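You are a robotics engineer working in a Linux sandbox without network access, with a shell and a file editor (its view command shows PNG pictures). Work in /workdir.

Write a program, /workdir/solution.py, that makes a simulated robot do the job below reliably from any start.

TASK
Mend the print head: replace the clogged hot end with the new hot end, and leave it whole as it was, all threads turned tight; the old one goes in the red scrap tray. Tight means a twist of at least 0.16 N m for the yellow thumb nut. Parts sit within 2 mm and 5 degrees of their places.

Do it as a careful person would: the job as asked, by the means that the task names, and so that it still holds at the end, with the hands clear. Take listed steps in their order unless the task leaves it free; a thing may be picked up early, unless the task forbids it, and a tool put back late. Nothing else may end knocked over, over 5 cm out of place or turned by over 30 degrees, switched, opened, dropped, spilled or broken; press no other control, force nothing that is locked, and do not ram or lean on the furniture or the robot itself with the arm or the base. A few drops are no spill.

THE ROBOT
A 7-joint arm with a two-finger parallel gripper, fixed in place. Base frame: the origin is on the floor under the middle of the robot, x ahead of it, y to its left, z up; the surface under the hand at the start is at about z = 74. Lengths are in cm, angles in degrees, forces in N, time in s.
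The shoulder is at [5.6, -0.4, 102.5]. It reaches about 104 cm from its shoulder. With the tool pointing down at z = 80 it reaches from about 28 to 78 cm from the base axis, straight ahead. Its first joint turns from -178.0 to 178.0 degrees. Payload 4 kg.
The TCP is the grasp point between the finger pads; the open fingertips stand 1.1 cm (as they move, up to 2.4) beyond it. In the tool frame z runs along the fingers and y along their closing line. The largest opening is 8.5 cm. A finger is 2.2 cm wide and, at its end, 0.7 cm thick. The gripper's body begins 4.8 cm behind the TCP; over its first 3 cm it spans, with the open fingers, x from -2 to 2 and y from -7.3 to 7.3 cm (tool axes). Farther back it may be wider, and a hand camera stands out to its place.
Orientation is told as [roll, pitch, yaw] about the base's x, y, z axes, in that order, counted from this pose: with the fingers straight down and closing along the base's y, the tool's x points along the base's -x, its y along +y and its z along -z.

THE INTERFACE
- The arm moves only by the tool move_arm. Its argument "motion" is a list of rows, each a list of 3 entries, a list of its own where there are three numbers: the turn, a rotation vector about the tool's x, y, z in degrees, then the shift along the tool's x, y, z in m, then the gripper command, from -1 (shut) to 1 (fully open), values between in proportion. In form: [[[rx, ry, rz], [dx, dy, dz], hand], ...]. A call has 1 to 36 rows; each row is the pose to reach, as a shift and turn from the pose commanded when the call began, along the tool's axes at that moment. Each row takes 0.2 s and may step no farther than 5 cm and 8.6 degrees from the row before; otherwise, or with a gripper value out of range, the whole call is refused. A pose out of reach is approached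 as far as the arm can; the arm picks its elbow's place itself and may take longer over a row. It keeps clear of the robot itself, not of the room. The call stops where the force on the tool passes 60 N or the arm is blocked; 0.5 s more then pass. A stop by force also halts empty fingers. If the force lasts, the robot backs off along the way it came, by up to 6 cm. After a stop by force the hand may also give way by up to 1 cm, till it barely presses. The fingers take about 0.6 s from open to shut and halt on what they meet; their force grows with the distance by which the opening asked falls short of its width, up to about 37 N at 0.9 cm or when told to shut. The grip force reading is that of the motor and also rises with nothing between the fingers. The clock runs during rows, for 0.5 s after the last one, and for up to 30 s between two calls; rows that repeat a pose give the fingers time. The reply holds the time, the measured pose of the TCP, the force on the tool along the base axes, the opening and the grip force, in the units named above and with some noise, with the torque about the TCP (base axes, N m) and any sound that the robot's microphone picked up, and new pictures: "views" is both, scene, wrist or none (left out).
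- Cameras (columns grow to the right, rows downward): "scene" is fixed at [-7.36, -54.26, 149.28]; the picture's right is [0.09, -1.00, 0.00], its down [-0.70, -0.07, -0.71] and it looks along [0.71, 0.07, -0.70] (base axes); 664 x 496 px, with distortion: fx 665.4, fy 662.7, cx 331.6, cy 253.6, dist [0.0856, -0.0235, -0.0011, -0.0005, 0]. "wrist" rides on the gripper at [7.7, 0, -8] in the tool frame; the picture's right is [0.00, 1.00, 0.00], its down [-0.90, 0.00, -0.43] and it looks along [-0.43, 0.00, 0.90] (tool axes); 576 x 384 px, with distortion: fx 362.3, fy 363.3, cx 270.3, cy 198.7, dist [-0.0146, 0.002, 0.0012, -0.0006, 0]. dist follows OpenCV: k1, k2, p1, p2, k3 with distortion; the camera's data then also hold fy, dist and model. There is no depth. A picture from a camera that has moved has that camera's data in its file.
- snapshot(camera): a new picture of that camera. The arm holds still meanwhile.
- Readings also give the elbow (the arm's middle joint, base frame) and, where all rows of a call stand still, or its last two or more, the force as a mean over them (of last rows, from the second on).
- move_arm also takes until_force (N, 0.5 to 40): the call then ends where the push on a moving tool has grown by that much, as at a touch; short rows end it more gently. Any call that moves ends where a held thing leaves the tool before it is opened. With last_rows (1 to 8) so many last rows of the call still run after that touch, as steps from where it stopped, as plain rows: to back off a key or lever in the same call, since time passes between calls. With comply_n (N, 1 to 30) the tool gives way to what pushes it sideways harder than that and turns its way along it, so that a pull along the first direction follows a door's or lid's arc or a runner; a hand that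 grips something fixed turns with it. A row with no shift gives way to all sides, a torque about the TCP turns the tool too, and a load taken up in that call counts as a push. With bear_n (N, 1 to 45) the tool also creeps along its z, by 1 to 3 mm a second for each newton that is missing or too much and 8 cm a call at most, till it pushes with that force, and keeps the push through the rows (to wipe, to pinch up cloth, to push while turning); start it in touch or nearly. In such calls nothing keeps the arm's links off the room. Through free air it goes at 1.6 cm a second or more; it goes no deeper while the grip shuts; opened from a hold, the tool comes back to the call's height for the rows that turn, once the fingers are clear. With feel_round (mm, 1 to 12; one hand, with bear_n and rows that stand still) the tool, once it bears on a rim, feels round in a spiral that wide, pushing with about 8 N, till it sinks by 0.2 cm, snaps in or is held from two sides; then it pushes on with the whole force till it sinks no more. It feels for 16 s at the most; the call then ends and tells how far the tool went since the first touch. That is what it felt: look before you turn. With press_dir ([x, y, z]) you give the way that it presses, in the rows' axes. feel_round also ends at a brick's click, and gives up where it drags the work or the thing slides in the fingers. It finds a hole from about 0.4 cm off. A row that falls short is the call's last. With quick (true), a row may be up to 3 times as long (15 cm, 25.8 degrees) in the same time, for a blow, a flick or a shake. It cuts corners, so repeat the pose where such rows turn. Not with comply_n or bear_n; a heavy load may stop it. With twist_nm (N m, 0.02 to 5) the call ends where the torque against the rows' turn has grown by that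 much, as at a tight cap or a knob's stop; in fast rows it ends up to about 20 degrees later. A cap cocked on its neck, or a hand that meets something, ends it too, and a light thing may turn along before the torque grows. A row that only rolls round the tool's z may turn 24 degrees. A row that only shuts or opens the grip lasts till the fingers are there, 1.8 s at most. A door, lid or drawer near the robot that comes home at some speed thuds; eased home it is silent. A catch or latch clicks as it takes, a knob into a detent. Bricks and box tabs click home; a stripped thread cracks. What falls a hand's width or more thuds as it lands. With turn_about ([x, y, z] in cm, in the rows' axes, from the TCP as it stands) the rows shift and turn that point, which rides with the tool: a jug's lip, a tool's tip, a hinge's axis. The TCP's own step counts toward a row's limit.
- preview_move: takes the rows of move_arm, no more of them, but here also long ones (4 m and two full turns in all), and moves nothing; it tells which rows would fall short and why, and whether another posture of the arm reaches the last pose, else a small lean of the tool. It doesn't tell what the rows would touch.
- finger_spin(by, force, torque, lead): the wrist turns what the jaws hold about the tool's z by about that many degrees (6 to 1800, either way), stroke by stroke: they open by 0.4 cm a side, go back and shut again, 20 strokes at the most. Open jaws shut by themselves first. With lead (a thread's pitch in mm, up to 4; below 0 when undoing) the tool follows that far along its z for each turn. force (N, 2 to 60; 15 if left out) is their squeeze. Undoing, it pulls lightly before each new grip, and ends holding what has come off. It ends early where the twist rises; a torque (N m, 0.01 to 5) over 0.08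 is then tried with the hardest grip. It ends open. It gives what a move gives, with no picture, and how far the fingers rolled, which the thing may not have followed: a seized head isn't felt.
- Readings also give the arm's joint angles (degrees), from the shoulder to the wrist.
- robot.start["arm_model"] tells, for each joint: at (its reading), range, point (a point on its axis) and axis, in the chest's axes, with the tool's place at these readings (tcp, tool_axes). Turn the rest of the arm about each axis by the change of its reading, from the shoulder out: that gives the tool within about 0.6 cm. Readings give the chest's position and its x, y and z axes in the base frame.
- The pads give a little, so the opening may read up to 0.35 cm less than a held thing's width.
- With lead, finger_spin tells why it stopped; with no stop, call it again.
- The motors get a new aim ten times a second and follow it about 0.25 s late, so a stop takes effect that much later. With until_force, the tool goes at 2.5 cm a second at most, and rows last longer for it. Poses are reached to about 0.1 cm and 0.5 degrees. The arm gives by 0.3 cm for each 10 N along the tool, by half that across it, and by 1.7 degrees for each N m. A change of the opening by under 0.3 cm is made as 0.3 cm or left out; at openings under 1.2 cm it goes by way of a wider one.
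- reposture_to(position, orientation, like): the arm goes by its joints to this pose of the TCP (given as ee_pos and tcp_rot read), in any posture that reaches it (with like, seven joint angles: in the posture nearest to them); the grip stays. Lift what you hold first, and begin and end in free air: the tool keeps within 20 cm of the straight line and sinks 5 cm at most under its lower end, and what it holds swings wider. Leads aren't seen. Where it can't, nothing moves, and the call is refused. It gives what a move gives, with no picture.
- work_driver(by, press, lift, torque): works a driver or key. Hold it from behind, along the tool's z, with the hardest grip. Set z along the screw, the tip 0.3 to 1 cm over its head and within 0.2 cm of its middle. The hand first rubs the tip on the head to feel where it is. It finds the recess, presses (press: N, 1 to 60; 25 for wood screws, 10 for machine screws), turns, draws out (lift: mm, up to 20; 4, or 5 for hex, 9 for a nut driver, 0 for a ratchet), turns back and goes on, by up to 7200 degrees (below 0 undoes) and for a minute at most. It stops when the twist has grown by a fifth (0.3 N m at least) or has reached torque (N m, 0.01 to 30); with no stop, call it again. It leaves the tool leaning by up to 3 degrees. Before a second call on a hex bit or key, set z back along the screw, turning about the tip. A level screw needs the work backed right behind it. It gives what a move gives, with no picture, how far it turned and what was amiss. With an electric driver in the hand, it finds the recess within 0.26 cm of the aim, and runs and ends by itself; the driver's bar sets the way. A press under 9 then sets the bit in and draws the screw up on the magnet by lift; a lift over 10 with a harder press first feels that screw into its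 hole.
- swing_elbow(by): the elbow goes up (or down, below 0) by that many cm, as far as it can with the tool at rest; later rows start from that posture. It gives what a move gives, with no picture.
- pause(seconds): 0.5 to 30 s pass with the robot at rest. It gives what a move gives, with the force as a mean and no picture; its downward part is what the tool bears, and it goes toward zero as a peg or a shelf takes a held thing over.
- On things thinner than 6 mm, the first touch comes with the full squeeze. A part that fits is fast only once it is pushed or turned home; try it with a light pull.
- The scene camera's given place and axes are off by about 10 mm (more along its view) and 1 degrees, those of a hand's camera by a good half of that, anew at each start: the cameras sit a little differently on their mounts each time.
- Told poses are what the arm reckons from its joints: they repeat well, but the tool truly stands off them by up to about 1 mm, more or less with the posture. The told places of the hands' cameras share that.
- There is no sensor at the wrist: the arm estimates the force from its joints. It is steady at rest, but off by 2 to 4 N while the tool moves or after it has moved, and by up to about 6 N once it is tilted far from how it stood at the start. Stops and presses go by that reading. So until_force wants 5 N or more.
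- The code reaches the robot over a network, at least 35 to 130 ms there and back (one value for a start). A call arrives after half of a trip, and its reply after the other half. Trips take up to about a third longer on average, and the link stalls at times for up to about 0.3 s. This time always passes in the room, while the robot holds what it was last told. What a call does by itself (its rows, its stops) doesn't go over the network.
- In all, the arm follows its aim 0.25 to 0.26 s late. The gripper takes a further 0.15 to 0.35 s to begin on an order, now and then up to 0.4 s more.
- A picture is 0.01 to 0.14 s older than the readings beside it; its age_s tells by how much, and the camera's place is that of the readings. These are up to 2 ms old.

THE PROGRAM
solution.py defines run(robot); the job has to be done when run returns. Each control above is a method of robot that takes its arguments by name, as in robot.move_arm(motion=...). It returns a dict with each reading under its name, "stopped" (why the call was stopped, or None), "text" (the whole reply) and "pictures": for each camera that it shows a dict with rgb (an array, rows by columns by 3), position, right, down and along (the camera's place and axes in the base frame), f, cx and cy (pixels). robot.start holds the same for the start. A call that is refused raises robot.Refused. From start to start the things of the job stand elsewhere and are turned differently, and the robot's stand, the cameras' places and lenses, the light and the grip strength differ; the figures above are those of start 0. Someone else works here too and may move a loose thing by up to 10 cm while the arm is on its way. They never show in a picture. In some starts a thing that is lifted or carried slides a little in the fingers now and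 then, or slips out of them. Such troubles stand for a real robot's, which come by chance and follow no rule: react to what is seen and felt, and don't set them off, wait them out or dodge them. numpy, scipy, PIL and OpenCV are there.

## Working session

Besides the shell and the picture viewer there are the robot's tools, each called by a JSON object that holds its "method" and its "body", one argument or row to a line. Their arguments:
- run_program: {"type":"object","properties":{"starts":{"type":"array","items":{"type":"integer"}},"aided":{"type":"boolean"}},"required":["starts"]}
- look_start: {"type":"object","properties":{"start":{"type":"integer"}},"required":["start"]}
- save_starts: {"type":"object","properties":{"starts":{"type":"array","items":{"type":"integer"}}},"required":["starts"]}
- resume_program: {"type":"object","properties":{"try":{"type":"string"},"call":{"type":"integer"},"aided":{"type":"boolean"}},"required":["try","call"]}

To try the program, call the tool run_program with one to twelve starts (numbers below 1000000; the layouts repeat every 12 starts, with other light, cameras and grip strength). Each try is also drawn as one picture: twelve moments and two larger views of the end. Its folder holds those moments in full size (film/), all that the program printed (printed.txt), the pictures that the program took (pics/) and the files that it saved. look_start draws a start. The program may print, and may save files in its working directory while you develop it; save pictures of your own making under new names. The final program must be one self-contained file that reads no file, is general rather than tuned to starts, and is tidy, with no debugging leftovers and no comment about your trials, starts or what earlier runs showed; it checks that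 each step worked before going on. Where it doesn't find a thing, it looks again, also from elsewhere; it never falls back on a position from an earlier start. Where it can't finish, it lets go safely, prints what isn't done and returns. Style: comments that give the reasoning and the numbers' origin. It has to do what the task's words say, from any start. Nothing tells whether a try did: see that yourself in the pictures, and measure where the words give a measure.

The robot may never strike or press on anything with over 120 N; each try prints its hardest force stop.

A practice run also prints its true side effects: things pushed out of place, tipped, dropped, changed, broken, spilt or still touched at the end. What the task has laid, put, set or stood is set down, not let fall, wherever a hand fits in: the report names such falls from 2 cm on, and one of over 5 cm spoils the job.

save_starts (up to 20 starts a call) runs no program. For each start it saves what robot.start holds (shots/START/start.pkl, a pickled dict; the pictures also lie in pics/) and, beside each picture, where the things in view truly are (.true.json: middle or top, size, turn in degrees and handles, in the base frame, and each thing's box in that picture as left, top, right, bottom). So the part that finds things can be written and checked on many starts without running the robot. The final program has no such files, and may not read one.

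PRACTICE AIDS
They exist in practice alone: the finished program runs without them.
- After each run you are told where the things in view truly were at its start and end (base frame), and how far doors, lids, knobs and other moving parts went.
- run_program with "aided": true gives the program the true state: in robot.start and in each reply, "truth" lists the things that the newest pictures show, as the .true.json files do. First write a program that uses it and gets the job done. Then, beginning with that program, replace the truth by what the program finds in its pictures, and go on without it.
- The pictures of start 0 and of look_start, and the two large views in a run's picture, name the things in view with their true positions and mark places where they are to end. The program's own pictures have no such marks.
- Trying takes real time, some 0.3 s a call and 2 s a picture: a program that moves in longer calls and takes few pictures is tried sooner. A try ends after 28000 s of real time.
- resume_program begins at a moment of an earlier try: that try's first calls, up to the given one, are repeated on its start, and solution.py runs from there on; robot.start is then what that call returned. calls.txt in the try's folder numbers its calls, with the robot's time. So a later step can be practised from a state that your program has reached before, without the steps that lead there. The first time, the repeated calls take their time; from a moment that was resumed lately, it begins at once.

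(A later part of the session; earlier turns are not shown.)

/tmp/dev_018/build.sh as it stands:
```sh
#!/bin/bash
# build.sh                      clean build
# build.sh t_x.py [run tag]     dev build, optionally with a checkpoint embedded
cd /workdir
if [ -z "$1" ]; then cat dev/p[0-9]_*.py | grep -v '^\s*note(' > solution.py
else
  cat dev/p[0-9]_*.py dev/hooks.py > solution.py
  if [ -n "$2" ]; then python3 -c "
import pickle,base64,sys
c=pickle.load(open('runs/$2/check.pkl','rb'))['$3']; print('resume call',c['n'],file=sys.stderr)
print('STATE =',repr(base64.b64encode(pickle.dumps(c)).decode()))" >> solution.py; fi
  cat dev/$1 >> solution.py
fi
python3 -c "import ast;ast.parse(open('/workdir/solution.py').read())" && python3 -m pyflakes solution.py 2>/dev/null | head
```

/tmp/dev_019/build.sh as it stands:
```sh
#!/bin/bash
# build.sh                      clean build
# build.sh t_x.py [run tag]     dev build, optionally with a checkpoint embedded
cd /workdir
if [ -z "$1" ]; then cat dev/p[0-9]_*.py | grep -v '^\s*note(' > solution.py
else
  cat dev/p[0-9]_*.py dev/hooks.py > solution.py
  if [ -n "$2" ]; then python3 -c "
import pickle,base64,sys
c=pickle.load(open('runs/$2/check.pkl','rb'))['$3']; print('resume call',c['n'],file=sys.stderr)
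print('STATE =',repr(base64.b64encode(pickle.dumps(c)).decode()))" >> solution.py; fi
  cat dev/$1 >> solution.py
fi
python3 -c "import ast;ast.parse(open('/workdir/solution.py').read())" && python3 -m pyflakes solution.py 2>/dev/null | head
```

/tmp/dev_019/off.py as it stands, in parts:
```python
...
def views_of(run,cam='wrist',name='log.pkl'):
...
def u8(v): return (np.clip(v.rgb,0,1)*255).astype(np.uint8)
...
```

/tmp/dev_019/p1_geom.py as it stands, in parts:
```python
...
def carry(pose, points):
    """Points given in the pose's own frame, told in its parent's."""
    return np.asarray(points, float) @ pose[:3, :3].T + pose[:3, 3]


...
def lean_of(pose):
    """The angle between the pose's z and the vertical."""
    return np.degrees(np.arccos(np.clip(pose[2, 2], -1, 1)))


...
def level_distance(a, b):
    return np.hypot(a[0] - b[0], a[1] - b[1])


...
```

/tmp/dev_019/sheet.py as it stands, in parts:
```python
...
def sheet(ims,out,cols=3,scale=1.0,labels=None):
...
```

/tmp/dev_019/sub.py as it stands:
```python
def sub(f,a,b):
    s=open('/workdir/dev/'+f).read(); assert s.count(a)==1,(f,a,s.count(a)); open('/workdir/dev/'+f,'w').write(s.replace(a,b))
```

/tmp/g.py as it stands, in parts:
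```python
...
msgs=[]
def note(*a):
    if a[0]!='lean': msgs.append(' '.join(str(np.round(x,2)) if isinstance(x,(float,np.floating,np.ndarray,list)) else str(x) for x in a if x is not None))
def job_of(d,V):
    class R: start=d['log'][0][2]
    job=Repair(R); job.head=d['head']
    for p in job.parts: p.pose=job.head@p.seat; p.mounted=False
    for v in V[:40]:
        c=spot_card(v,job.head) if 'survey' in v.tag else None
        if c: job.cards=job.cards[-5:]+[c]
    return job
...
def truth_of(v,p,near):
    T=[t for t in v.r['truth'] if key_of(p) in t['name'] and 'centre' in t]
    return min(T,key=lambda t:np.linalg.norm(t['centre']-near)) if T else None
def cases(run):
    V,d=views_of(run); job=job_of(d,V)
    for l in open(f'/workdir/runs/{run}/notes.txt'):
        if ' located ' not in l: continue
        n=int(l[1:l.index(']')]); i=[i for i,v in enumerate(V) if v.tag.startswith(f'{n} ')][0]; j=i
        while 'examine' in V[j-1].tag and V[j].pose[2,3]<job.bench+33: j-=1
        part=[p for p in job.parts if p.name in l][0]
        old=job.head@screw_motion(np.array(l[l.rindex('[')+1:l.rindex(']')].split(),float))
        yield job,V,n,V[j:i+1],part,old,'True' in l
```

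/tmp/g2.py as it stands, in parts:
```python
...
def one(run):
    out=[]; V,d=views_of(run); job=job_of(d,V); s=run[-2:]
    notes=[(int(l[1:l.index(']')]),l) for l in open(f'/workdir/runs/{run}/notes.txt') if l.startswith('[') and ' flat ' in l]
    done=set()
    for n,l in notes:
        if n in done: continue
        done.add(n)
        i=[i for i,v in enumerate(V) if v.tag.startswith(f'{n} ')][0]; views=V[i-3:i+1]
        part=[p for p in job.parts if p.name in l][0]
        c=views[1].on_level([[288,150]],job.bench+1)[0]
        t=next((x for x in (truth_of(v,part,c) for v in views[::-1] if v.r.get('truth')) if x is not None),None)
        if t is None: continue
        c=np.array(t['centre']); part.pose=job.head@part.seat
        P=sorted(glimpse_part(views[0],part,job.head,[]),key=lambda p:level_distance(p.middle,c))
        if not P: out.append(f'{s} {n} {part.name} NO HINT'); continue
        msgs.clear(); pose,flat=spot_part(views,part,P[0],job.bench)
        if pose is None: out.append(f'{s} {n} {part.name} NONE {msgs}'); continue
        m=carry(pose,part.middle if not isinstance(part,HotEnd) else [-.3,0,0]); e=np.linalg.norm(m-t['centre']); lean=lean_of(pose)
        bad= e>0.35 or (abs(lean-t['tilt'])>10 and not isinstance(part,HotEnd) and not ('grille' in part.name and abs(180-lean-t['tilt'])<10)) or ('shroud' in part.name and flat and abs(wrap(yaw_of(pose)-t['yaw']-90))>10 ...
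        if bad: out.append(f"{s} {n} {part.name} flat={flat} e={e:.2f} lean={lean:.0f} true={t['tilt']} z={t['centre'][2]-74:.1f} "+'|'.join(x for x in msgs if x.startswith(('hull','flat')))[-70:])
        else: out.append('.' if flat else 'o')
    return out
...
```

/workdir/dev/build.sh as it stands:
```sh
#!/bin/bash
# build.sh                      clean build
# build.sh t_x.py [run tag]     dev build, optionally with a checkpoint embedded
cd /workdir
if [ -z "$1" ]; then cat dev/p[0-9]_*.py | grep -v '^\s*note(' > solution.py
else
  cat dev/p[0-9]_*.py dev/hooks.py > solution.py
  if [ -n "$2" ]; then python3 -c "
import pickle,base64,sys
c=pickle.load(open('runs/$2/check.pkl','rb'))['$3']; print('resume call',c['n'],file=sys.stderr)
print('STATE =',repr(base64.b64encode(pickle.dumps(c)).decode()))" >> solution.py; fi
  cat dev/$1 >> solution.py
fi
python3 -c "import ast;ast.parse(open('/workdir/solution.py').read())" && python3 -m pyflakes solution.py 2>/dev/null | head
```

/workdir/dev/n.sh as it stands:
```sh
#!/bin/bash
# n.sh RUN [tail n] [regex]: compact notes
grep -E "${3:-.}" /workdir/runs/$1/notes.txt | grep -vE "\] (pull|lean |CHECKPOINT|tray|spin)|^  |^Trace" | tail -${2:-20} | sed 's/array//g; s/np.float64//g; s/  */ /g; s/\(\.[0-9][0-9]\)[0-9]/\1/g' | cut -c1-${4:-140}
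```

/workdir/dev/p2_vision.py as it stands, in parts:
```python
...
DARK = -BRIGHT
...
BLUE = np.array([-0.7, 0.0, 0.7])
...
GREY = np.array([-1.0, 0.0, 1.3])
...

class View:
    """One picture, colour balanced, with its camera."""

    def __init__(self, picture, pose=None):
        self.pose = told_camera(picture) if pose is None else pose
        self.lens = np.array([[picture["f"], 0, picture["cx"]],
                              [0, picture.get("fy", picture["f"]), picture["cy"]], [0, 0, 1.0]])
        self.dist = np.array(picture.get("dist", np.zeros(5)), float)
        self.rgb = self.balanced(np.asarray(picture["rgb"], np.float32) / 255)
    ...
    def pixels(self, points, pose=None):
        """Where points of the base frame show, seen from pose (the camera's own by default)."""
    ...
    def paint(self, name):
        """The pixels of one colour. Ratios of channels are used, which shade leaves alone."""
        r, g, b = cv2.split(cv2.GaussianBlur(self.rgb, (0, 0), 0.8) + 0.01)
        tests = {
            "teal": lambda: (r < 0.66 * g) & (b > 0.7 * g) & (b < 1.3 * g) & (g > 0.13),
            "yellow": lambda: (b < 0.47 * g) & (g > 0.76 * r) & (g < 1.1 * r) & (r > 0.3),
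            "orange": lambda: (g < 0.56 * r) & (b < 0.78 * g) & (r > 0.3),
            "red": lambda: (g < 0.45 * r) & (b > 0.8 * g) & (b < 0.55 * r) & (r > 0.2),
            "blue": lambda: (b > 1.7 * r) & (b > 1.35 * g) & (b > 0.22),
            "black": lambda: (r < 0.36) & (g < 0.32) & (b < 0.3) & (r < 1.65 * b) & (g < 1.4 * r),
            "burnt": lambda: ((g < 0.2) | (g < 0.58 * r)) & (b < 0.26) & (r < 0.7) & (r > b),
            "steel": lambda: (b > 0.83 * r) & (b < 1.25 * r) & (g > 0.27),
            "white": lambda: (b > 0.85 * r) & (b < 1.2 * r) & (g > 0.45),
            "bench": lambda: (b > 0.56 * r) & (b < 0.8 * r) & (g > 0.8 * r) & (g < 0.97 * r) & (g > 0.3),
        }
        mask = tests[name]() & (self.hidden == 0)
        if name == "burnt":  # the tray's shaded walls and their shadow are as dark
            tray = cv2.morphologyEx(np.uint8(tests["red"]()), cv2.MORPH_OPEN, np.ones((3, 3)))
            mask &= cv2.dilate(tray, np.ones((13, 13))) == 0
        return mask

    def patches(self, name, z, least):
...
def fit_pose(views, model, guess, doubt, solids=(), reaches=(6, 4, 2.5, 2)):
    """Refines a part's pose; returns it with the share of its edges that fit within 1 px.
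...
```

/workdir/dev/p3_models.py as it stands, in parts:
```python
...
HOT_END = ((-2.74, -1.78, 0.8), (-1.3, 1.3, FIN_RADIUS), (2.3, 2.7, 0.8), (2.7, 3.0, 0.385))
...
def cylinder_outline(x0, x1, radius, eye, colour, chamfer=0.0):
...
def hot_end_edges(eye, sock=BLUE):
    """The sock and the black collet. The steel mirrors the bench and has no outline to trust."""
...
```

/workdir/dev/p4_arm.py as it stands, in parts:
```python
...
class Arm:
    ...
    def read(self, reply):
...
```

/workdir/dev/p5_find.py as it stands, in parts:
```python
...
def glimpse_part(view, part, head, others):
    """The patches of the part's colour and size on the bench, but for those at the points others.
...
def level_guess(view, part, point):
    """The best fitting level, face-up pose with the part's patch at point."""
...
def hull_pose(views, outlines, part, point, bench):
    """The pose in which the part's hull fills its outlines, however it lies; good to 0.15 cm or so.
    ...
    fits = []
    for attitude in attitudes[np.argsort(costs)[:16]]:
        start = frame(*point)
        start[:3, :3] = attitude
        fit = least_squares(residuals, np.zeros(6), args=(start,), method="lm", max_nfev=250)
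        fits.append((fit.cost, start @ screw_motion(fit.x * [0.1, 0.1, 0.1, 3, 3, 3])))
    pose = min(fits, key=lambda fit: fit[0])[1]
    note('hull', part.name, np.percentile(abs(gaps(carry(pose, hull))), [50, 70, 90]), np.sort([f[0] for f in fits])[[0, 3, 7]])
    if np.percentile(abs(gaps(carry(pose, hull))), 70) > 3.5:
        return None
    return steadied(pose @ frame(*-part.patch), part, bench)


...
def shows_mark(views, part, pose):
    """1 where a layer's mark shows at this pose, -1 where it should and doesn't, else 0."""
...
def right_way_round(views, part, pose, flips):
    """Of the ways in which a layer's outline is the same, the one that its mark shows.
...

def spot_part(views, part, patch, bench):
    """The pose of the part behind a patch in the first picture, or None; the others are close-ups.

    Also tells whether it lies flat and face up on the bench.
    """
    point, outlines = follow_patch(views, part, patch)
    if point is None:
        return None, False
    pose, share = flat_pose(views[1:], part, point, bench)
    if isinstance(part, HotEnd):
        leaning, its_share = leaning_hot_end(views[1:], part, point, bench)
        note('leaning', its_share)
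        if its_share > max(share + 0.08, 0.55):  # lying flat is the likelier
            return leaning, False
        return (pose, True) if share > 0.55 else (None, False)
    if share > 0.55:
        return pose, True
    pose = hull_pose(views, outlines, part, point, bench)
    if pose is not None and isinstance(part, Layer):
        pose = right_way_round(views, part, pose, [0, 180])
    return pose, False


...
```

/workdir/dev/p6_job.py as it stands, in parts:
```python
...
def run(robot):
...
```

View /tmp/a.png

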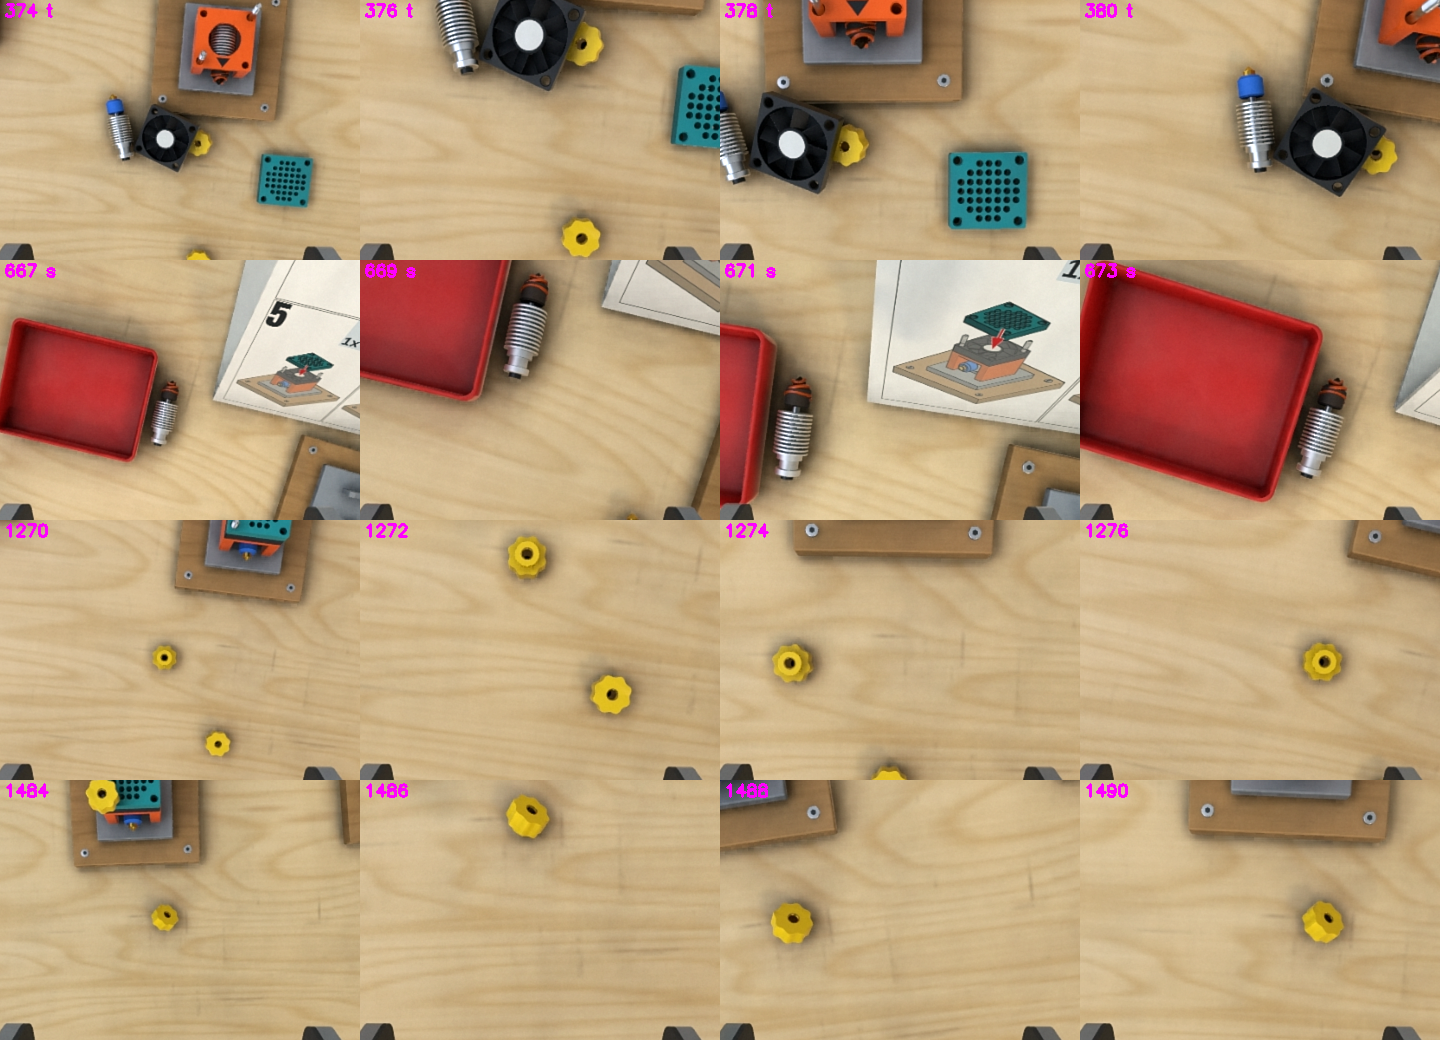

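```bash
cd /workdir; python3 - <<'E'
import sys; sys.path.insert(0,'dev')
from sub import sub
sub('p2_vision.py',"""        if name == "burnt":  # the tray's shaded walls and their shadow are as dark
            tray = cv2.morphologyEx(np.uint8(tests["red"]()), cv2.MORPH_OPEN, np.ones((3, 3)))
            mask &= cv2.dilate(tray, np.ones((13, 13))) == 0
        return mask
""","""        if name == "burnt":  # the tray's shaded walls and their shadow are as dark
            return mask & (cv2.dilate(thick(tests["red"](), 3), np.ones((13, 13))) == 0)
        return thick(mask, 5) > 0 if name == "black" else mask  # cracks and gaps are black too
""")
sub('p2_vision.py',"""class View:""",'''def thick(mask, pixels):
    """The mask without what is thinner than so many pixels."""
    return cv2.morphologyEx(np.uint8(mask), cv2.MORPH_OPEN, np.ones((pixels, pixels)))


class View:''')
sub('p5_find.py',"70) > 3.5:","70) > 5:")
sub('p5_find.py','''def spot_part(views''','''def propped_pose(views, part, point):
    """A layer's pose if it lies face up on or against something, else None."""
    pose = level_guess(views[-1], part, point)
    for _ in range(3):
        pose, share = fit_pose(views, part.model, pose, [0.4, 0.4, 0.4, 10, 10, 5], reaches=(6, 4, 3, 2))
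        pose = right_way_round(views, part, pose, [0])
    note('propped', share, lean_of(pose))
    return pose if share > 0.62 and shows_mark(views, part, pose) >= 0 else None


def spot_part(views''')
sub('p5_find.py','''    pose = hull_pose(views, outlines, part, point, bench)
    if pose is not None and isinstance(part, Layer):
        pose = right_way_round(views, part, pose, [0, 180])
    return pose, False
''','''    pose = propped_pose(views[1:], part, point) if isinstance(part, Layer) else None
    if pose is None:
        pose = hull_pose(views, outlines, part, point, bench)
        if pose is not None and isinstance(part, Layer):
            pose = right_way_round(views, part, pose, [0, 180])
    return pose, False
''')
s=open('/tmp/g2.py').read()
s=s.replace("        else: out.append('.' if flat else 'o')","""        elif any(x.startswith('propped') for x in msgs) and (t['tilt']<60 or 'grille' in part.name or float([x for x in msgs if x.startswith('propped')][0].split()[1])>.55): out.append(f"{s} {n} {part.name} e={e:.2f} lean={lean:.0f} true={t['tilt']} "+[x for x in msgs if x.startswith('propped')][0])
        else: out.append('.' if flat else 'o')""")
open('/tmp/g2.py','w').write(s)
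E
time python3 /tmp/g2.py 021
```

```text
..o.oo...oo......o..........o.......o..oo......oo........o..o.......oo..ooo.ooo..oo.oo......ooo......oooooooooooo.o..o....o..........oo.oo..oooo.
t1 498 fan shroud e=0.11 lean=34 true=34 propped 0.97 34.44
10 304 fan grille e=0.07 lean=15 true=14 propped 0.98 14.65
10 380 cooling fan e=0.07 lean=18 true=18 propped 0.83 17.88
10 405 cooling fan e=0.08 lean=18 true=18 propped 0.85 17.76
10 673 clogged hot end flat=False e=0.96 lean=27 true=168 z=1.1 flat clogged hot end 0.4 -0.05 -0.4
10 698 clogged hot end flat=False e=0.36 lean=12 true=168 z=1.1 flat clogged hot end 0.38 -0.05 -0.3
10 919 fan shroud e=0.06 lean=180 true=180 propped 0.58 0.68
10 1099 cooling fan e=0.05 lean=1 true=0 propped 0.91 1.33
10 1276 near thumb nut NONE []
10 1490 far thumb nut flat=False e=0.38 lean=145 true=43 z=1.0  0.51 0.09 0.2|hull far thumb nut [0.54 0.83 1.24] [23.25 23.25 23.35]
t2 275 fan grille e=0.07 lean=22 true=21 propped 0.92 22.09
t2 360 cooling fan e=0.05 lean=13 true=13 propped 0.88 13.31
t2 475 fan shroud e=0.11 lean=180 true=180 propped 0.64 0.17
t2 848 fan shroud e=0.02 lean=168 true=167 propped 0.62 13.45
t3 347 fan grille e=0.15 lean=21 true=21 propped 0.97 21.48
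t7 339 fan grille e=0.06 lean=15 true=165 propped 0.97 15.25
t7 458 fan shroud e=0.12 lean=24 true=24 propped 1.0 23.95
t7 776 fan shroud e=0.12 lean=180 true=180 propped 0.61 0.41
real	1m19.051s
user	2m23.357s
sys	0m4.879s
```

```bash
cd /workdir; sed -i 's/if share > 0.62 and shows_mark(views, part, pose) >= 0/if share > 0.72 and shows_mark(views, part, pose) >= 0/' dev/p5_find.py; cat > /tmp/g3.py <<'E'
exec(open('/tmp/g.py').read())
from multiprocessing import Pool
def with_fins(sock,col):
    def m(eye):
        return np.vstack([hot_end_edges(eye,sock),cylinder_outline(*HOT_END[1],eye,col)[:2*20]])
    return m
def one(run):
    out=[]; V,d=views_of(run); job=job_of(d,V); s=run[:3]+run[-2:]
    for l in open(f'/workdir/runs/{run}/notes.txt'):
        if ' flat ' not in l or 'hot end' not in l: continue
        n=int(l[1:l.index(']')])
        i=[i for i,v in enumerate(V) if v.tag.startswith(f'{n} ')][0]; views=V[i-(3 if run[2]!='0' else 2):i+1]
        part=[p for p in job.parts if p.name in l][0]
        t=next((x for x in (truth_of(v,part,np.zeros(3)) for v in views[::-1] if v.r.get('truth')) if x is not None),None)
        if t is None: continue
        c=np.array(t['centre'])
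        P=sorted(glimpse_part(views[0],part,job.head,[]),key=lambda p:level_distance(p.middle,c))
        if not P or level_distance(P[0].middle,c)>4: continue
        row=f"{s} {n} {part.name[:3]} z={c[2]-job.bench:.1f}"; sock=DARK if part is job.old else BLUE
        for model in (partial(hot_end_edges,sock=sock),with_fins(sock,GREY)):
            part.model=model; msgs.clear(); pose,flat=spot_part(views,part,P[0],job.bench)
            sh=' '.join(x.split()[4 if x.startswith('flat') else 1] for x in msgs if x.startswith(('flat','leaning')))
            row+=f" | {sh} "+('NONE' if pose is None else f"{int(flat)} e={np.linalg.norm(carry(pose,[-.3,0,0])-c):.2f}")
        out.append(row)
    return out
import glob
with Pool(2) as p: R=sum(p.map(one,sorted(os.path.basename(x) for x in glob.glob(f'/workdir/runs/02[01]_start*'))),[])
print('\n'.join(R))
E
time python3 /tmp/g3.py
```

```text
020t2 691 clo z=1.1 | 0.94 0.74 1 e=0.05 | 0.75 0.51 1 e=0.04
020t2 725 new z=1.1 | 0.84 0.78 1 e=0.09 | 0.57 0.61 1 e=0.11
020t2 759 new z=1.1 | 0.7 0.75 1 e=0.04 | 0.47 0.49 NONE
020t3 408 clo z=1.0 | 0.72 0.64 1 e=0.21 | 0.47 0.49 NONE
020t3 441 clo z=1.0 | 0.89 0.7 1 e=0.18 | 0.69 0.55 1 e=0.17
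020t3 481 new z=1.3 | 0.66 0.82 0 e=0.43 | 0.48 0.49 NONE
020t3 522 new z=1.0 | 0.77 0.62 1 e=0.31 | 0.54 0.37 NONE
020t7 585 clo z=1.0 | 0.87 0.73 1 e=0.09 | 0.68 0.49 1 e=0.08
020t7 622 new z=1.0 | 0.95 0.67 1 e=0.08 | 0.62 0.44 1 e=0.09
020t7 656 new z=1.0 | 0.88 0.73 1 e=0.11 | 0.6 0.48 1 e=0.11
021t1 575 clo z=1.1 | 0.75 0.78 1 e=0.05 | 0.41 0.45 NONE
021t1 601 clo z=1.1 | 0.71 0.73 1 e=0.03 | 0.38 0.41 NONE
021t1 637 clo z=1.1 | 0.77 0.74 1 e=0.04 | 0.41 0.4 NONE
02110 574 clo z=1.1 | 0.67 0.58 1 e=0.04 | 0.35 0.34 NONE
02110 673 clo z=1.1 | 0.4 0.59 0 e=0.96 | 0.33 0.33 NONE
02110 698 clo z=1.1 | 0.38 0.57 0 e=0.36 | 0.33 0.29 NONE
02110 724 clo z=1.1 | 0.65 0.58 1 e=0.04 | 0.33 0.33 NONE
02110 766 clo z=1.1 | 0.88 0.72 1 e=0.05 | 0.77 0.63 1 e=0.04
02110 805 new z=1.1 | 0.96 0.6 1 e=0.03 | 0.54 0.42 NONE
02110 837 new z=1.1 | 0.88 0.78 1 e=0.01 | 0.5 0.49 NONE
021t2 591 clo z=1.1 | 0.71 0.66 1 e=0.06 | 0.58 0.57 1 e=0.05
021t2 626 clo z=1.1 | 0.7 0.71 1 e=0.04 | 0.64 0.6 1 e=0.07
021t2 658 new z=1.1 | 0.84 0.77 1 e=0.10 | 0.63 0.58 1 e=0.10
021t2 700 new z=1.1 | 0.92 0.64 1 e=0.04 | 0.58 0.56 1 e=0.04
021t2 725 new z=1.1 | 0.93 0.62 1 e=0.06 | 0.56 0.53 1 e=0.06
021t2 768 new z=1.1 | 0.78 0.74 1 e=0.02 | 0.55 0.47 1 e=0.19
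021t4 686 new z=1.1 | 0.87 0.82 1 e=0.08 | 0.64 0.57 1 e=0.08
021t4 720 new z=1.1 | 0.87 0.71 1 e=0.04 | 0.62 0.51 1 e=0.04
021t4 792 new z=1.1 | 0.88 0.65 1 e=0.09 | 0.6 0.5 1 e=0.08
021t7 536 clo z=1.0 | 0.79 0.6 1 e=0.09 | 0.72 0.52 1 e=0.09
021t7 584 clo z=1.0 | 0.82 0.71 1 e=0.09 | 0.71 0.54 1 e=0.10
021t7 622 new z=1.0 | 0.94 0.65 1 e=0.09 | 0.63 0.49 1 e=0.09
021t7 656 new z=1.0 | 0.83 0.73 1 e=0.09 | 0.52 0.49 NONE
021t7 691 new z=1.0 | 0.91 0.77 1 e=0.09 | 0.48 0.45 NONE
real	1m31.230s
user	2m22.805s
sys	0m9.252s
```

```bash
cd /workdir; dev/build.sh t_drop.py
```

```text
(no output)
```

{"method": "run_program", "body": {
  "starts": [0,1,3,4,5,6,7,8,9,11,14,22],
  "aided": true
}}

```text
start 0: the program ran to its end; ended at 1034 s after 672 calls; force stops 0; side effects: hr old was dropped, not set down; picture: runs/022_start0/film.png
truly, at the start (base frame, cm): new hot end middle [40.7, -71.4, 75.1], turned -115.0 degrees; orange fan shroud middle [45.3, -52.3, 77.5], turned -135.0 degrees; black cooling fan middle [45.3, -52.3, 79.6], turned -135.0 degrees; teal fan grille middle [45.3, -52.3, 80.5], turned -135.0 degrees; yellow thumb nut middle [45.3, -49.5, 81.6], turned -135.0 degrees; yellow thumb nut middle [45.3, -55.2, 81.6], turned -135.0 degrees; clogged hot end middle [45.0, -52.1, 77.5], turned -135.0 degrees; red scrap tray top [68.6, -34.6, 74.4], turned -132.0 degrees
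truly, at the end (base frame, cm): new hot end middle [40.7, -71.4, 75.1], turned -115.0 degrees; orange fan shroud middle [23.9, -33.0, 75.5], turned 84.0 degrees; black cooling fan middle [44.7, -23.2, 74.5], turned -135.0 degrees; teal fan grille middle [43.9, -36.8, 74.4], turned -135.0 degrees; yellow thumb nut middle [31.7, -34.1, 74.7], turned 97.0 degrees; yellow thumb nut middle [27.0, -42.2, 75.1], turned -158.0 degrees; clogged hot end middle [28.4, -33.8, 75.1], turned -158.0 degrees; red scrap tray top [68.6, -34.6, 74.4], turned -132.0 degrees; spare part rest middle [29.0, -68.6, 75.0], turned -135.0 degrees; red scrap tray middle [68.6, -34.6, 75.4], turned -132.0 degrees; leaflet middle [65.1, -72.4, 87.3], turned -137.0 degrees
lay the clogged hot end in the scrap tray Trouble("the clogged hot end can't be laid down")

start 1: the program ran to its end; ended at 2103 s after 1466 calls; force stops 0; side effects: none; picture: runs/022_start1/film.png
truly, at the start (base frame, cm): new hot end middle [76.4, -30.3, 75.1], turned 49.0 degrees; orange fan shroud middle [69.0, -15.0, 77.5], turned -90.0 degrees; black cooling fan middle [69.0, -15.0, 79.6], turned -90.0 degrees; teal fan grille middle [69.0, -15.0, 80.5], turned -90.0 degrees; yellow thumb nut middle [67.0, -13.0, 81.6], turned -90.0 degrees; yellow thumb nut middle [71.0, -17.0, 81.6], turned -90.0 degrees; clogged hot end middle [68.7, -15.0, 77.5], turned -90.0 degrees; red scrap tray top [73.0, 14.0, 74.4], turned -87.0 degrees
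truly, at the end (base frame, cm): new hot end middle [68.7, -15.0, 77.5], turned 90.0 degrees; orange fan shroud middle [69.0, -15.0, 77.5], turned -90.0 degrees; black cooling fan middle [69.0, -15.1, 79.6], turned 180.0 degrees; teal fan grille middle [69.0, -15.0, 80.5], turned -180.0 degrees; yellow thumb nut middle [67.9, -15.3, 81.6], turned -31.0 degrees; yellow thumb nut middle [67.0, -13.0, 81.6], turned -94.0 degrees; clogged hot end middle [72.2, 14.5, 75.5], turned -89.0 degrees; red scrap tray top [73.0, 14.7, 74.4], turned -90.0 degrees; spare part rest middle [69.0, -38.0, 75.0], turned -90.0 degrees; red scrap tray middle [73.0, 14.7, 75.4], turned -90.0 degrees; leaflet middle [96.6, -13.8, 87.3], turned -84.0 degrees
put on the far thumb nut Trouble("the far thumb nut wasn't found")

start 3: the program ran to its end; ended at 2347 s after 1554 calls; force stops 0; side effects: none; picture: runs/022_start3/film.png
truly, at the start (base frame, cm): new hot end middle [26.2, -74.7, 75.4], turned -144.0 degrees; orange fan shroud middle [38.2, -59.4, 77.5], turned -135.0 degrees; black cooling fan middle [38.2, -59.4, 79.6], turned -135.0 degrees; teal fan grille middle [38.2, -59.4, 80.5], turned -135.0 degrees; yellow thumb nut middle [38.2, -56.6, 81.6], turned -135.0 degrees; yellow thumb nut middle [38.2, -62.2, 81.6], turned -135.0 degrees; clogged hot end middle [38.0, -59.2, 77.5], turned -135.0 degrees; red scrap tray top [61.5, -41.7, 74.4], turned -132.0 degrees
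truly, at the end (base frame, cm): new hot end middle [38.0, -59.2, 77.5], turned -135.0 degrees; orange fan shroud middle [38.2, -59.4, 77.5], turned -135.0 degrees; black cooling fan middle [38.2, -59.4, 79.6], turned -45.0 degrees; teal fan grille middle [38.2, -59.4, 80.5], turned -135.0 degrees; yellow thumb nut middle [38.2, -62.2, 81.6], turned 104.0 degrees; yellow thumb nut middle [38.2, -56.6, 81.6], turned -26.0 degrees; clogged hot end middle [60.8, -41.1, 75.5], turned 48.0 degrees; red scrap tray top [61.5, -41.7, 74.4], turned -132.0 degrees; spare part rest middle [32.8, -76.7, 75.0], turned -118.0 degrees; leaflet middle [59.4, -77.7, 87.3], turned -135.0 degrees; red scrap tray middle [61.5, -41.7, 75.4], turned -132.0 degrees
check the result Trouble("the scrap tray wasn't found")

start 4: the program ran to its end; ended at 1985 s after 1322 calls; force stops 0; side effects: hr old was dropped, not set down; picture: runs/022_start4/film.png
truly, at the start (base frame, cm): new hot end middle [58.2, -31.3, 75.1], turned 164.0 degrees; orange fan shroud middle [69.0, -25.0, 77.5], turned -90.0 degrees; black cooling fan middle [69.0, -25.0, 79.6], turned -90.0 degrees; teal fan grille middle [69.0, -25.0, 80.5], turned -90.0 degrees; yellow thumb nut middle [67.0, -23.0, 81.6], turned -90.0 degrees; yellow thumb nut middle [71.0, -27.0, 81.6], turned -90.0 degrees; clogged hot end middle [68.7, -25.0, 77.5], turned -90.0 degrees; red scrap tray top [73.0, 4.0, 74.4], turned -87.0 degrees
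truly, at the end (base frame, cm): new hot end middle [68.7, -25.0, 77.5], turned 88.0 degrees; orange fan shroud middle [69.0, -25.1, 77.5], turned -90.0 degrees; black cooling fan middle [69.0, -25.1, 79.6], turned 0.0 degrees; teal fan grille middle [69.0, -25.1, 80.5], turned 0.0 degrees; yellow thumb nut middle [67.0, -23.0, 81.6], turned -31.0 degrees; yellow thumb nut middle [71.0, -27.0, 81.6], turned 141.0 degrees; clogged hot end middle [72.2, 3.9, 75.5], turned -87.0 degrees; red scrap tray top [73.0, 4.0, 74.4], turned -87.0 degrees; leaflet middle [92.1, -30.6, 87.3], turned -101.0 degrees; spare part rest middle [69.0, -48.0, 75.0], turned -90.0 degrees; red scrap tray middle [73.0, 4.0, 75.4], turned -87.0 degrees
done

start 5: the program ran to its end; ended at 2630 s after 1712 calls; force stops 0; side effects: none; picture: runs/022_start5/film.png
truly, at the start (base frame, cm): new hot end middle [54.1, -28.8, 75.1], turned -127.0 degrees; orange fan shroud middle [69.0, -15.0, 77.5], turned -90.0 degrees; black cooling fan middle [69.0, -15.0, 79.6], turned -90.0 degrees; teal fan grille middle [69.0, -15.0, 80.5], turned -90.0 degrees; yellow thumb nut middle [67.0, -13.0, 81.6], turned -90.0 degrees; yellow thumb nut middle [71.0, -17.0, 81.6], turned -90.0 degrees; clogged hot end middle [68.7, -15.0, 77.5], turned -90.0 degrees; red scrap tray top [73.0, 14.0, 74.4], turned -87.0 degrees; red scrap tray middle [73.0, 14.0, 75.4], turned -87.0 degrees
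truly, at the end (base frame, cm): new hot end middle [68.7, -15.0, 77.5], turned -88.0 degrees; orange fan shroud middle [69.0, -15.0, 77.5], turned -90.0 degrees; black cooling fan middle [69.0, -15.0, 79.6], turned -90.0 degrees; teal fan grille middle [69.0, -15.0, 80.5], turned 180.0 degrees; yellow thumb nut middle [67.0, -13.0, 81.6], turned -149.0 degrees; yellow thumb nut middle [71.0, -17.0, 81.6], turned -36.0 degrees; clogged hot end middle [72.2, 14.0, 75.5], turned 93.0 degrees; red scrap tray top [73.0, 14.0, 74.4], turned -87.0 degrees; spare part rest middle [62.0, -28.7, 75.0], turned -64.0 degrees; leaflet middle [94.3, -25.6, 87.3], turned -88.0 degrees; red scrap tray middle [73.0, 14.0, 75.4], turned -87.0 degrees
done

start 6: the program ran to its end; ended at 2125 s after 1424 calls; force stops 0; side effects: none; picture: runs/022_start6/film.png
truly, at the start (base frame, cm): new hot end middle [16.4, -70.1, 75.1], turned 75.0 degrees; orange fan shroud middle [38.2, -59.4, 77.5], turned -135.0 degrees; black cooling fan middle [38.2, -59.4, 79.6], turned -135.0 degrees; teal fan grille middle [38.2, -59.4, 80.5], turned -135.0 degrees; yellow thumb nut middle [38.2, -56.6, 81.6], turned -135.0 degrees; yellow thumb nut middle [38.2, -62.2, 81.6], turned -135.0 degrees; clogged hot end middle [38.0, -59.2, 77.5], turned -135.0 degrees; red scrap tray top [61.5, -41.7, 74.4], turned -132.0 degrees
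truly, at the end (base frame, cm): new hot end middle [38.0, -59.1, 77.5], turned 45.0 degrees; orange fan shroud middle [38.2, -59.4, 77.5], turned -135.0 degrees; black cooling fan middle [38.2, -59.4, 79.6], turned 45.0 degrees; teal fan grille middle [38.2, -59.4, 80.5], turned -134.0 degrees; yellow thumb nut middle [38.2, -56.6, 81.6], turned 173.0 degrees; yellow thumb nut middle [37.6, -58.9, 82.0], turned -154.0 degrees; clogged hot end middle [60.8, -41.3, 75.5], turned -132.0 degrees; red scrap tray top [62.3, -41.2, 74.4], turned -132.0 degrees; spare part rest middle [18.0, -77.0, 75.0], turned -146.0 degrees; red scrap tray middle [62.3, -41.2, 75.4], turned -132.0 degrees; leaflet middle [49.8, -84.2, 87.3], turned -127.0 degrees
put on the far thumb nut Trouble("the far thumb nut wasn't found")

start 7: the program ran to its end; ended at 1821 s after 1210 calls; force stops 0; side effects: hr nut0 on the floor; picture: runs/022_start7/film.png
truly, at the start (base frame, cm): new hot end middle [60.3, -12.8, 75.1], turned 99.0 degrees; orange fan shroud middle [69.0, -5.0, 77.5], turned -90.0 degrees; black cooling fan middle [69.0, -5.0, 79.6], turned -90.0 degrees; teal fan grille middle [69.0, -5.0, 80.5], turned -90.0 degrees; yellow thumb nut middle [67.0, -3.0, 81.6], turned -90.0 degrees; yellow thumb nut middle [71.0, -7.0, 81.6], turned -90.0 degrees; clogged hot end middle [68.7, -5.0, 77.5], turned -90.0 degrees; spare part rest middle [69.0, -28.0, 75.0], turned -90.0 degrees
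truly, at the end (base frame, cm): new hot end middle [68.7, -5.1, 77.5], turned -90.0 degrees; orange fan shroud middle [68.9, -5.0, 77.5], turned -90.0 degrees; black cooling fan middle [69.0, -5.1, 79.6], turned 90.0 degrees; teal fan grille middle [68.9, -5.0, 80.5], turned 0.0 degrees; yellow thumb nut middle [67.0, -3.0, 81.6], turned 25.0 degrees; clogged hot end middle [72.1, 23.9, 75.5], turned 93.0 degrees; spare part rest middle [69.0, -28.1, 75.0], turned -91.0 degrees; red scrap tray middle [73.0, 24.0, 75.4], turned -87.0 degrees; leaflet middle [93.9, -14.9, 87.3], turned -88.0 degrees
put on the far thumb nut Trouble("the far thumb nut wasn't found")

start 8: the program ran to its end; ended at 2545 s after 1633 calls; force stops 0; side effects: none; picture: runs/022_start8/film.png
truly, at the start (base frame, cm): new hot end middle [70.0, -6.7, 75.3], turned 154.0 degrees; orange fan shroud middle [69.0, -15.0, 77.5], turned -90.0 degrees; black cooling fan middle [69.0, -15.0, 79.6], turned -90.0 degrees; teal fan grille middle [69.0, -15.0, 80.5], turned -90.0 degrees; yellow thumb nut middle [67.0, -13.0, 81.6], turned -90.0 degrees; yellow thumb nut middle [71.0, -17.0, 81.6], turned -90.0 degrees; clogged hot end middle [68.7, -15.0, 77.5], turned -90.0 degrees; red scrap tray top [73.0, 14.0, 74.4], turned -87.0 degrees
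truly, at the end (base frame, cm): new hot end middle [68.7, -15.0, 77.5], turned 90.0 degrees; orange fan shroud middle [69.0, -15.0, 77.5], turned -90.0 degrees; black cooling fan middle [69.0, -15.0, 79.6], turned 90.0 degrees; teal fan grille middle [68.9, -15.0, 80.5], turned 0.0 degrees; yellow thumb nut middle [71.0, -17.0, 81.6], turned 14.0 degrees; yellow thumb nut middle [67.0, -13.0, 81.6], turned 23.0 degrees; clogged hot end middle [72.1, 13.9, 75.5], turned -87.0 degrees; red scrap tray top [73.0, 14.0, 74.4], turned -87.0 degrees; spare part rest middle [69.0, -38.0, 75.0], turned -90.0 degrees; leaflet middle [96.5, -7.0, 87.3], turned -97.0 degrees; red scrap tray middle [73.0, 14.0, 75.4], turned -87.0 degrees
done

start 9: the program ran to its end; ended at 2363 s after 1566 calls; force stops 0; side effects: hr old was dropped, not set down; picture: runs/022_start9/film.png
truly, at the start (base frame, cm): new hot end middle [67.7, -34.6, 75.1], turned 127.0 degrees; orange fan shroud middle [69.0, 0.0, 77.5], turned -90.0 degrees; black cooling fan middle [69.0, 0.0, 79.6], turned -90.0 degrees; teal fan grille middle [69.0, 0.0, 80.5], turned -90.0 degrees; yellow thumb nut middle [67.0, 2.0, 81.6], turned -90.0 degrees; yellow thumb nut middle [71.0, -2.0, 81.6], turned -90.0 degrees; clogged hot end middle [68.7, 0.0, 77.5], turned -90.0 degrees; red scrap tray top [73.0, 29.0, 74.4], turned -87.0 degrees
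truly, at the end (base frame, cm): new hot end middle [68.7, 0.0, 77.5], turned 90.0 degrees; orange fan shroud middle [69.0, 0.0, 77.5], turned -90.0 degrees; black cooling fan middle [69.0, 0.1, 79.6], turned 90.0 degrees; teal fan grille middle [69.0, 0.0, 80.5], turned -90.0 degrees; yellow thumb nut middle [67.0, 2.0, 81.6], turned -99.0 degrees; yellow thumb nut middle [71.0, -2.0, 81.6], turned 156.0 degrees; clogged hot end middle [77.0, 25.4, 76.7], turned -171.0 degrees; red scrap tray top [73.1, 29.0, 74.4], turned -87.0 degrees; spare part rest middle [69.9, -27.7, 75.0], turned -86.0 degrees; leaflet middle [98.2, 7.5, 87.3], turned -83.0 degrees; red scrap tray middle [73.1, 29.0, 75.4], turned -87.0 degrees
done

start 11: the program ran to its end; ended at 1810 s after 1225 calls; force stops 0; side effects: none; picture: runs/022_start11/film.png
truly, at the start (base frame, cm): new hot end middle [63.1, -29.1, 75.1], turned -155.0 degrees; orange fan shroud middle [69.0, -15.0, 77.5], turned -90.0 degrees; black cooling fan middle [69.0, -15.0, 79.6], turned -90.0 degrees; teal fan grille middle [69.0, -15.0, 80.5], turned -90.0 degrees; yellow thumb nut middle [67.0, -13.0, 81.6], turned -90.0 degrees; yellow thumb nut middle [71.0, -17.0, 81.6], turned -90.0 degrees; clogged hot end middle [68.7, -15.0, 77.5], turned -90.0 degrees; red scrap tray top [73.0, 14.0, 74.4], turned -87.0 degrees
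truly, at the end (base frame, cm): new hot end middle [68.7, -15.0, 77.5], turned -91.0 degrees; orange fan shroud middle [69.0, -15.0, 77.5], turned -91.0 degrees; black cooling fan middle [69.0, -15.0, 79.6], turned 179.0 degrees; teal fan grille middle [69.0, -15.0, 80.5], turned -90.0 degrees; yellow thumb nut middle [67.0, -13.0, 81.6], turned 24.0 degrees; yellow thumb nut middle [71.0, -17.0, 81.6], turned 149.0 degrees; clogged hot end middle [71.9, 10.8, 75.5], turned -87.0 degrees; spare part rest middle [69.0, -38.0, 75.0], turned -90.0 degrees; leaflet middle [96.4, -15.4, 87.3], turned -86.0 degrees; red scrap tray middle [73.0, 14.0, 75.4], turned -87.0 degrees
done

start 14: the program ran to its end; ended at 2070 s after 1390 calls; force stops 0; side effects: none; picture: runs/022_start14/film.png
truly, at the start (base frame, cm): new hot end middle [47.0, -65.6, 75.1], turned -61.0 degrees; orange fan shroud middle [38.2, -59.4, 77.5], turned -135.0 degrees; black cooling fan middle [38.2, -59.4, 79.6], turned -135.0 degrees; teal fan grille middle [38.2, -59.4, 80.5], turned -135.0 degrees; yellow thumb nut middle [38.2, -56.6, 81.6], turned -135.0 degrees; yellow thumb nut middle [38.2, -62.2, 81.6], turned -135.0 degrees; clogged hot end middle [38.0, -59.2, 77.5], turned -135.0 degrees; red scrap tray top [61.5, -41.7, 74.4], turned -132.0 degrees
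truly, at the end (base frame, cm): new hot end middle [38.0, -59.2, 77.5], turned -136.0 degrees; orange fan shroud middle [38.2, -59.4, 77.5], turned -135.0 degrees; black cooling fan middle [38.2, -59.5, 79.6], turned -135.0 degrees; teal fan grille middle [38.2, -59.4, 80.5], turned -135.0 degrees; yellow thumb nut middle [38.2, -56.6, 81.6], turned -121.0 degrees; yellow thumb nut middle [38.2, -62.2, 81.6], turned 147.0 degrees; clogged hot end middle [61.0, -41.2, 75.5], turned 48.0 degrees; red scrap tray top [61.5, -41.7, 74.4], turned -132.0 degrees; spare part rest middle [22.0, -75.7, 75.0], turned -134.0 degrees; leaflet middle [63.8, -69.3, 87.3], turned -138.0 degrees; red scrap tray middle [61.5, -41.7, 75.4], turned -132.0 degrees
done

start 22: the program ran to its end; ended at 2080 s after 1360 calls; force stops 0; side effects: none; picture: runs/022_start22/film.png
truly, at the start (base frame, cm): new hot end middle [66.0, 8.7, 75.1], turned 108.0 degrees; orange fan shroud middle [74.0, 0.0, 77.5], turned -90.0 degrees; black cooling fan middle [74.0, 0.0, 79.6], turned -90.0 degrees; teal fan grille middle [74.0, 0.0, 80.5], turned -90.0 degrees; yellow thumb nut middle [72.0, 2.0, 81.6], turned -90.0 degrees; yellow thumb nut middle [76.0, -2.0, 81.6], turned -90.0 degrees; clogged hot end middle [73.7, 0.0, 77.5], turned -90.0 degrees; red scrap tray top [78.0, 29.0, 74.4], turned -87.0 degrees; spare part rest middle [74.0, -23.0, 75.0], turned -90.0 degrees
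truly, at the end (base frame, cm): new hot end middle [73.7, 0.0, 77.5], turned 90.0 degrees; orange fan shroud middle [74.0, 0.0, 77.5], turned -90.0 degrees; black cooling fan middle [74.0, 0.0, 79.6], turned 180.0 degrees; teal fan grille middle [74.0, -0.1, 80.5], turned -90.0 degrees; yellow thumb nut middle [72.0, 2.0, 81.6], turned -146.0 degrees; yellow thumb nut middle [76.0, -2.0, 81.6], turned -151.0 degrees; clogged hot end middle [77.6, 28.5, 75.5], turned 93.0 degrees; red scrap tray top [78.0, 29.1, 74.4], turned -87.0 degrees; leaflet middle [91.7, -4.4, 87.3], turned -87.0 degrees; spare part rest middle [74.0, -23.0, 75.0], turned -90.0 degrees; red scrap tray middle [78.0, 29.1, 75.4], turned -87.0 degrees
done
```

```bash
cd /workdir; echo "== 0"; dev/n.sh 022_start0 16 . 130; echo "== 3"; grep -E "tray" runs/022_start3/notes.txt | cut -c1-60 | tail -22 | paste - - ; for s in 4 9 11; do echo "== $s"; grep -A7 -E "SLIPPED clog" runs/022_start$s/notes.txt | cut -c1-100 | head -9; done; grep -c INJ runs/022_start*/notes.txt | cut -d: -f2 | paste -s;  grep -c SLIPPED runs/022_start*/notes.txt | cut -d: -f2 | paste -s
cat > /tmp/x.py <<'E'
exec(open('/tmp/g.py').read())
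ims=[];lab=[]
V,d=views_of('022_start0'); L=[v for v in V if 'free_spot' in v.tag][-3:-1]; ims+=[u8(v) for v in L]; lab+=['0 '+v.tag[:5] for v in L]
V,d=views_of('022_start3'); L=[v for v in V if 'find_tray' in v.tag]; L=[L[-11]]; ims+=[u8(v) for v in L]; lab+=['3 '+v.tag[:5] for v in L]
for s in (1,6,9):
    V,d=views_of(f'022_start{s}'); L=[V[-1]] if s!=9 else [v for v in V if 'find_tray' in v.tag][-1:]; ims+=[u8(v) for v in L]; lab+=[f'{s} '+v.tag[:5] for v in L]
sheet(ims,'/tmp/a.png',3,.9,lab)
E
python3 /tmp/x.py
```

```text
== 0
[619] set down clogged hot end 0.85
[622] spot clogged hot end (-13, 0) 0 0.15 0.04
[627] set down clogged hot end 0.79
[630] spot clogged hot end (-13, 0) 0 0.15 0.04
[635] set down clogged hot end 0.75
[639] spot clogged hot end (-13, 0) 0 0.15 0.04
[639] FAILED Traceback (most recent call last):
<run_path>.Trouble: the clogged hot end can't be laid down
[644] spot clogged hot end (-13, 0) 0 0.15 0.04
[649] set down clogged hot end 0.75
[652] spot clogged hot end (-13, 0) 0 0.15 0.04
[657] set down clogged hot end 0.72
[660] spot clogged hot end (-13, 0) 0 0.15 0.04
[665] set down clogged hot end 0.70
[668] spot clogged hot end (-13, 0) 0 0.15 0.04
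[669] SOUND heard: thud
== 3
[493] tray 13.836 10.882	[522] tray 13.821 10.882
[599] tray 13.839 10.873	[599] lay the clogged hot end in the scrap tray
    tray, view = self.find_tray()	  File "solution.py", line 1644, in find_tray
    raise Trouble("the scrap tray wasn't found")	<run_path>.Trouble: the scrap tray wasn't found
== 4
[530] SLIPPED clogged hot end [ 3.564 29.584 13.516]
[534] tray 10.916 13.889
[534] lay the clogged hot end in the scrap tray
[534] CHECKPOINT s6 t 834.1
[544] flat new hot end 0.749 0.039 0.3
[544] lean -32 32.399 0.612 0.207 2.189
[544] lean -24 31.862 0.632 0.187 2.154
[544] lean -16 11.29 0.719 0.38 1.654
== 9
[772] SLIPPED clogged hot end [ 2.674 22.885 13.496]
[776] tray 10.876 13.912
[776] lay the clogged hot end in the scrap tray
[776] CHECKPOINT s6 t 1190.7
[791] flat new hot end 0.876 -0.005 0.3
[791] lean -32 31.663 0.6 0.09 2.052
[791] lean -24 22.71 0.626 0.187 1.867
[791] lean -16 0.689 0.87 0.002 1.114
== 11
[627] SLIPPED clogged hot end [ 3.261 26.954 13.536]
[631] tray 10.922 13.903
[631] lay the clogged hot end in the scrap tray
[631] CHECKPOINT s6 t 919.6
[644] flat new hot end 0.804 0.038 0.2
[644] lean -32 31.267 0.565 0.156 2.106
[644] lean -24 0.673 0.743 0.087 1.199
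[644] lean -16 -0.442 0.81 0.043 1.155
6	12	12	12	12	12	12	12	12	11	12	11
6	15	12	12	12	12	14	13	12	11	15	12
```

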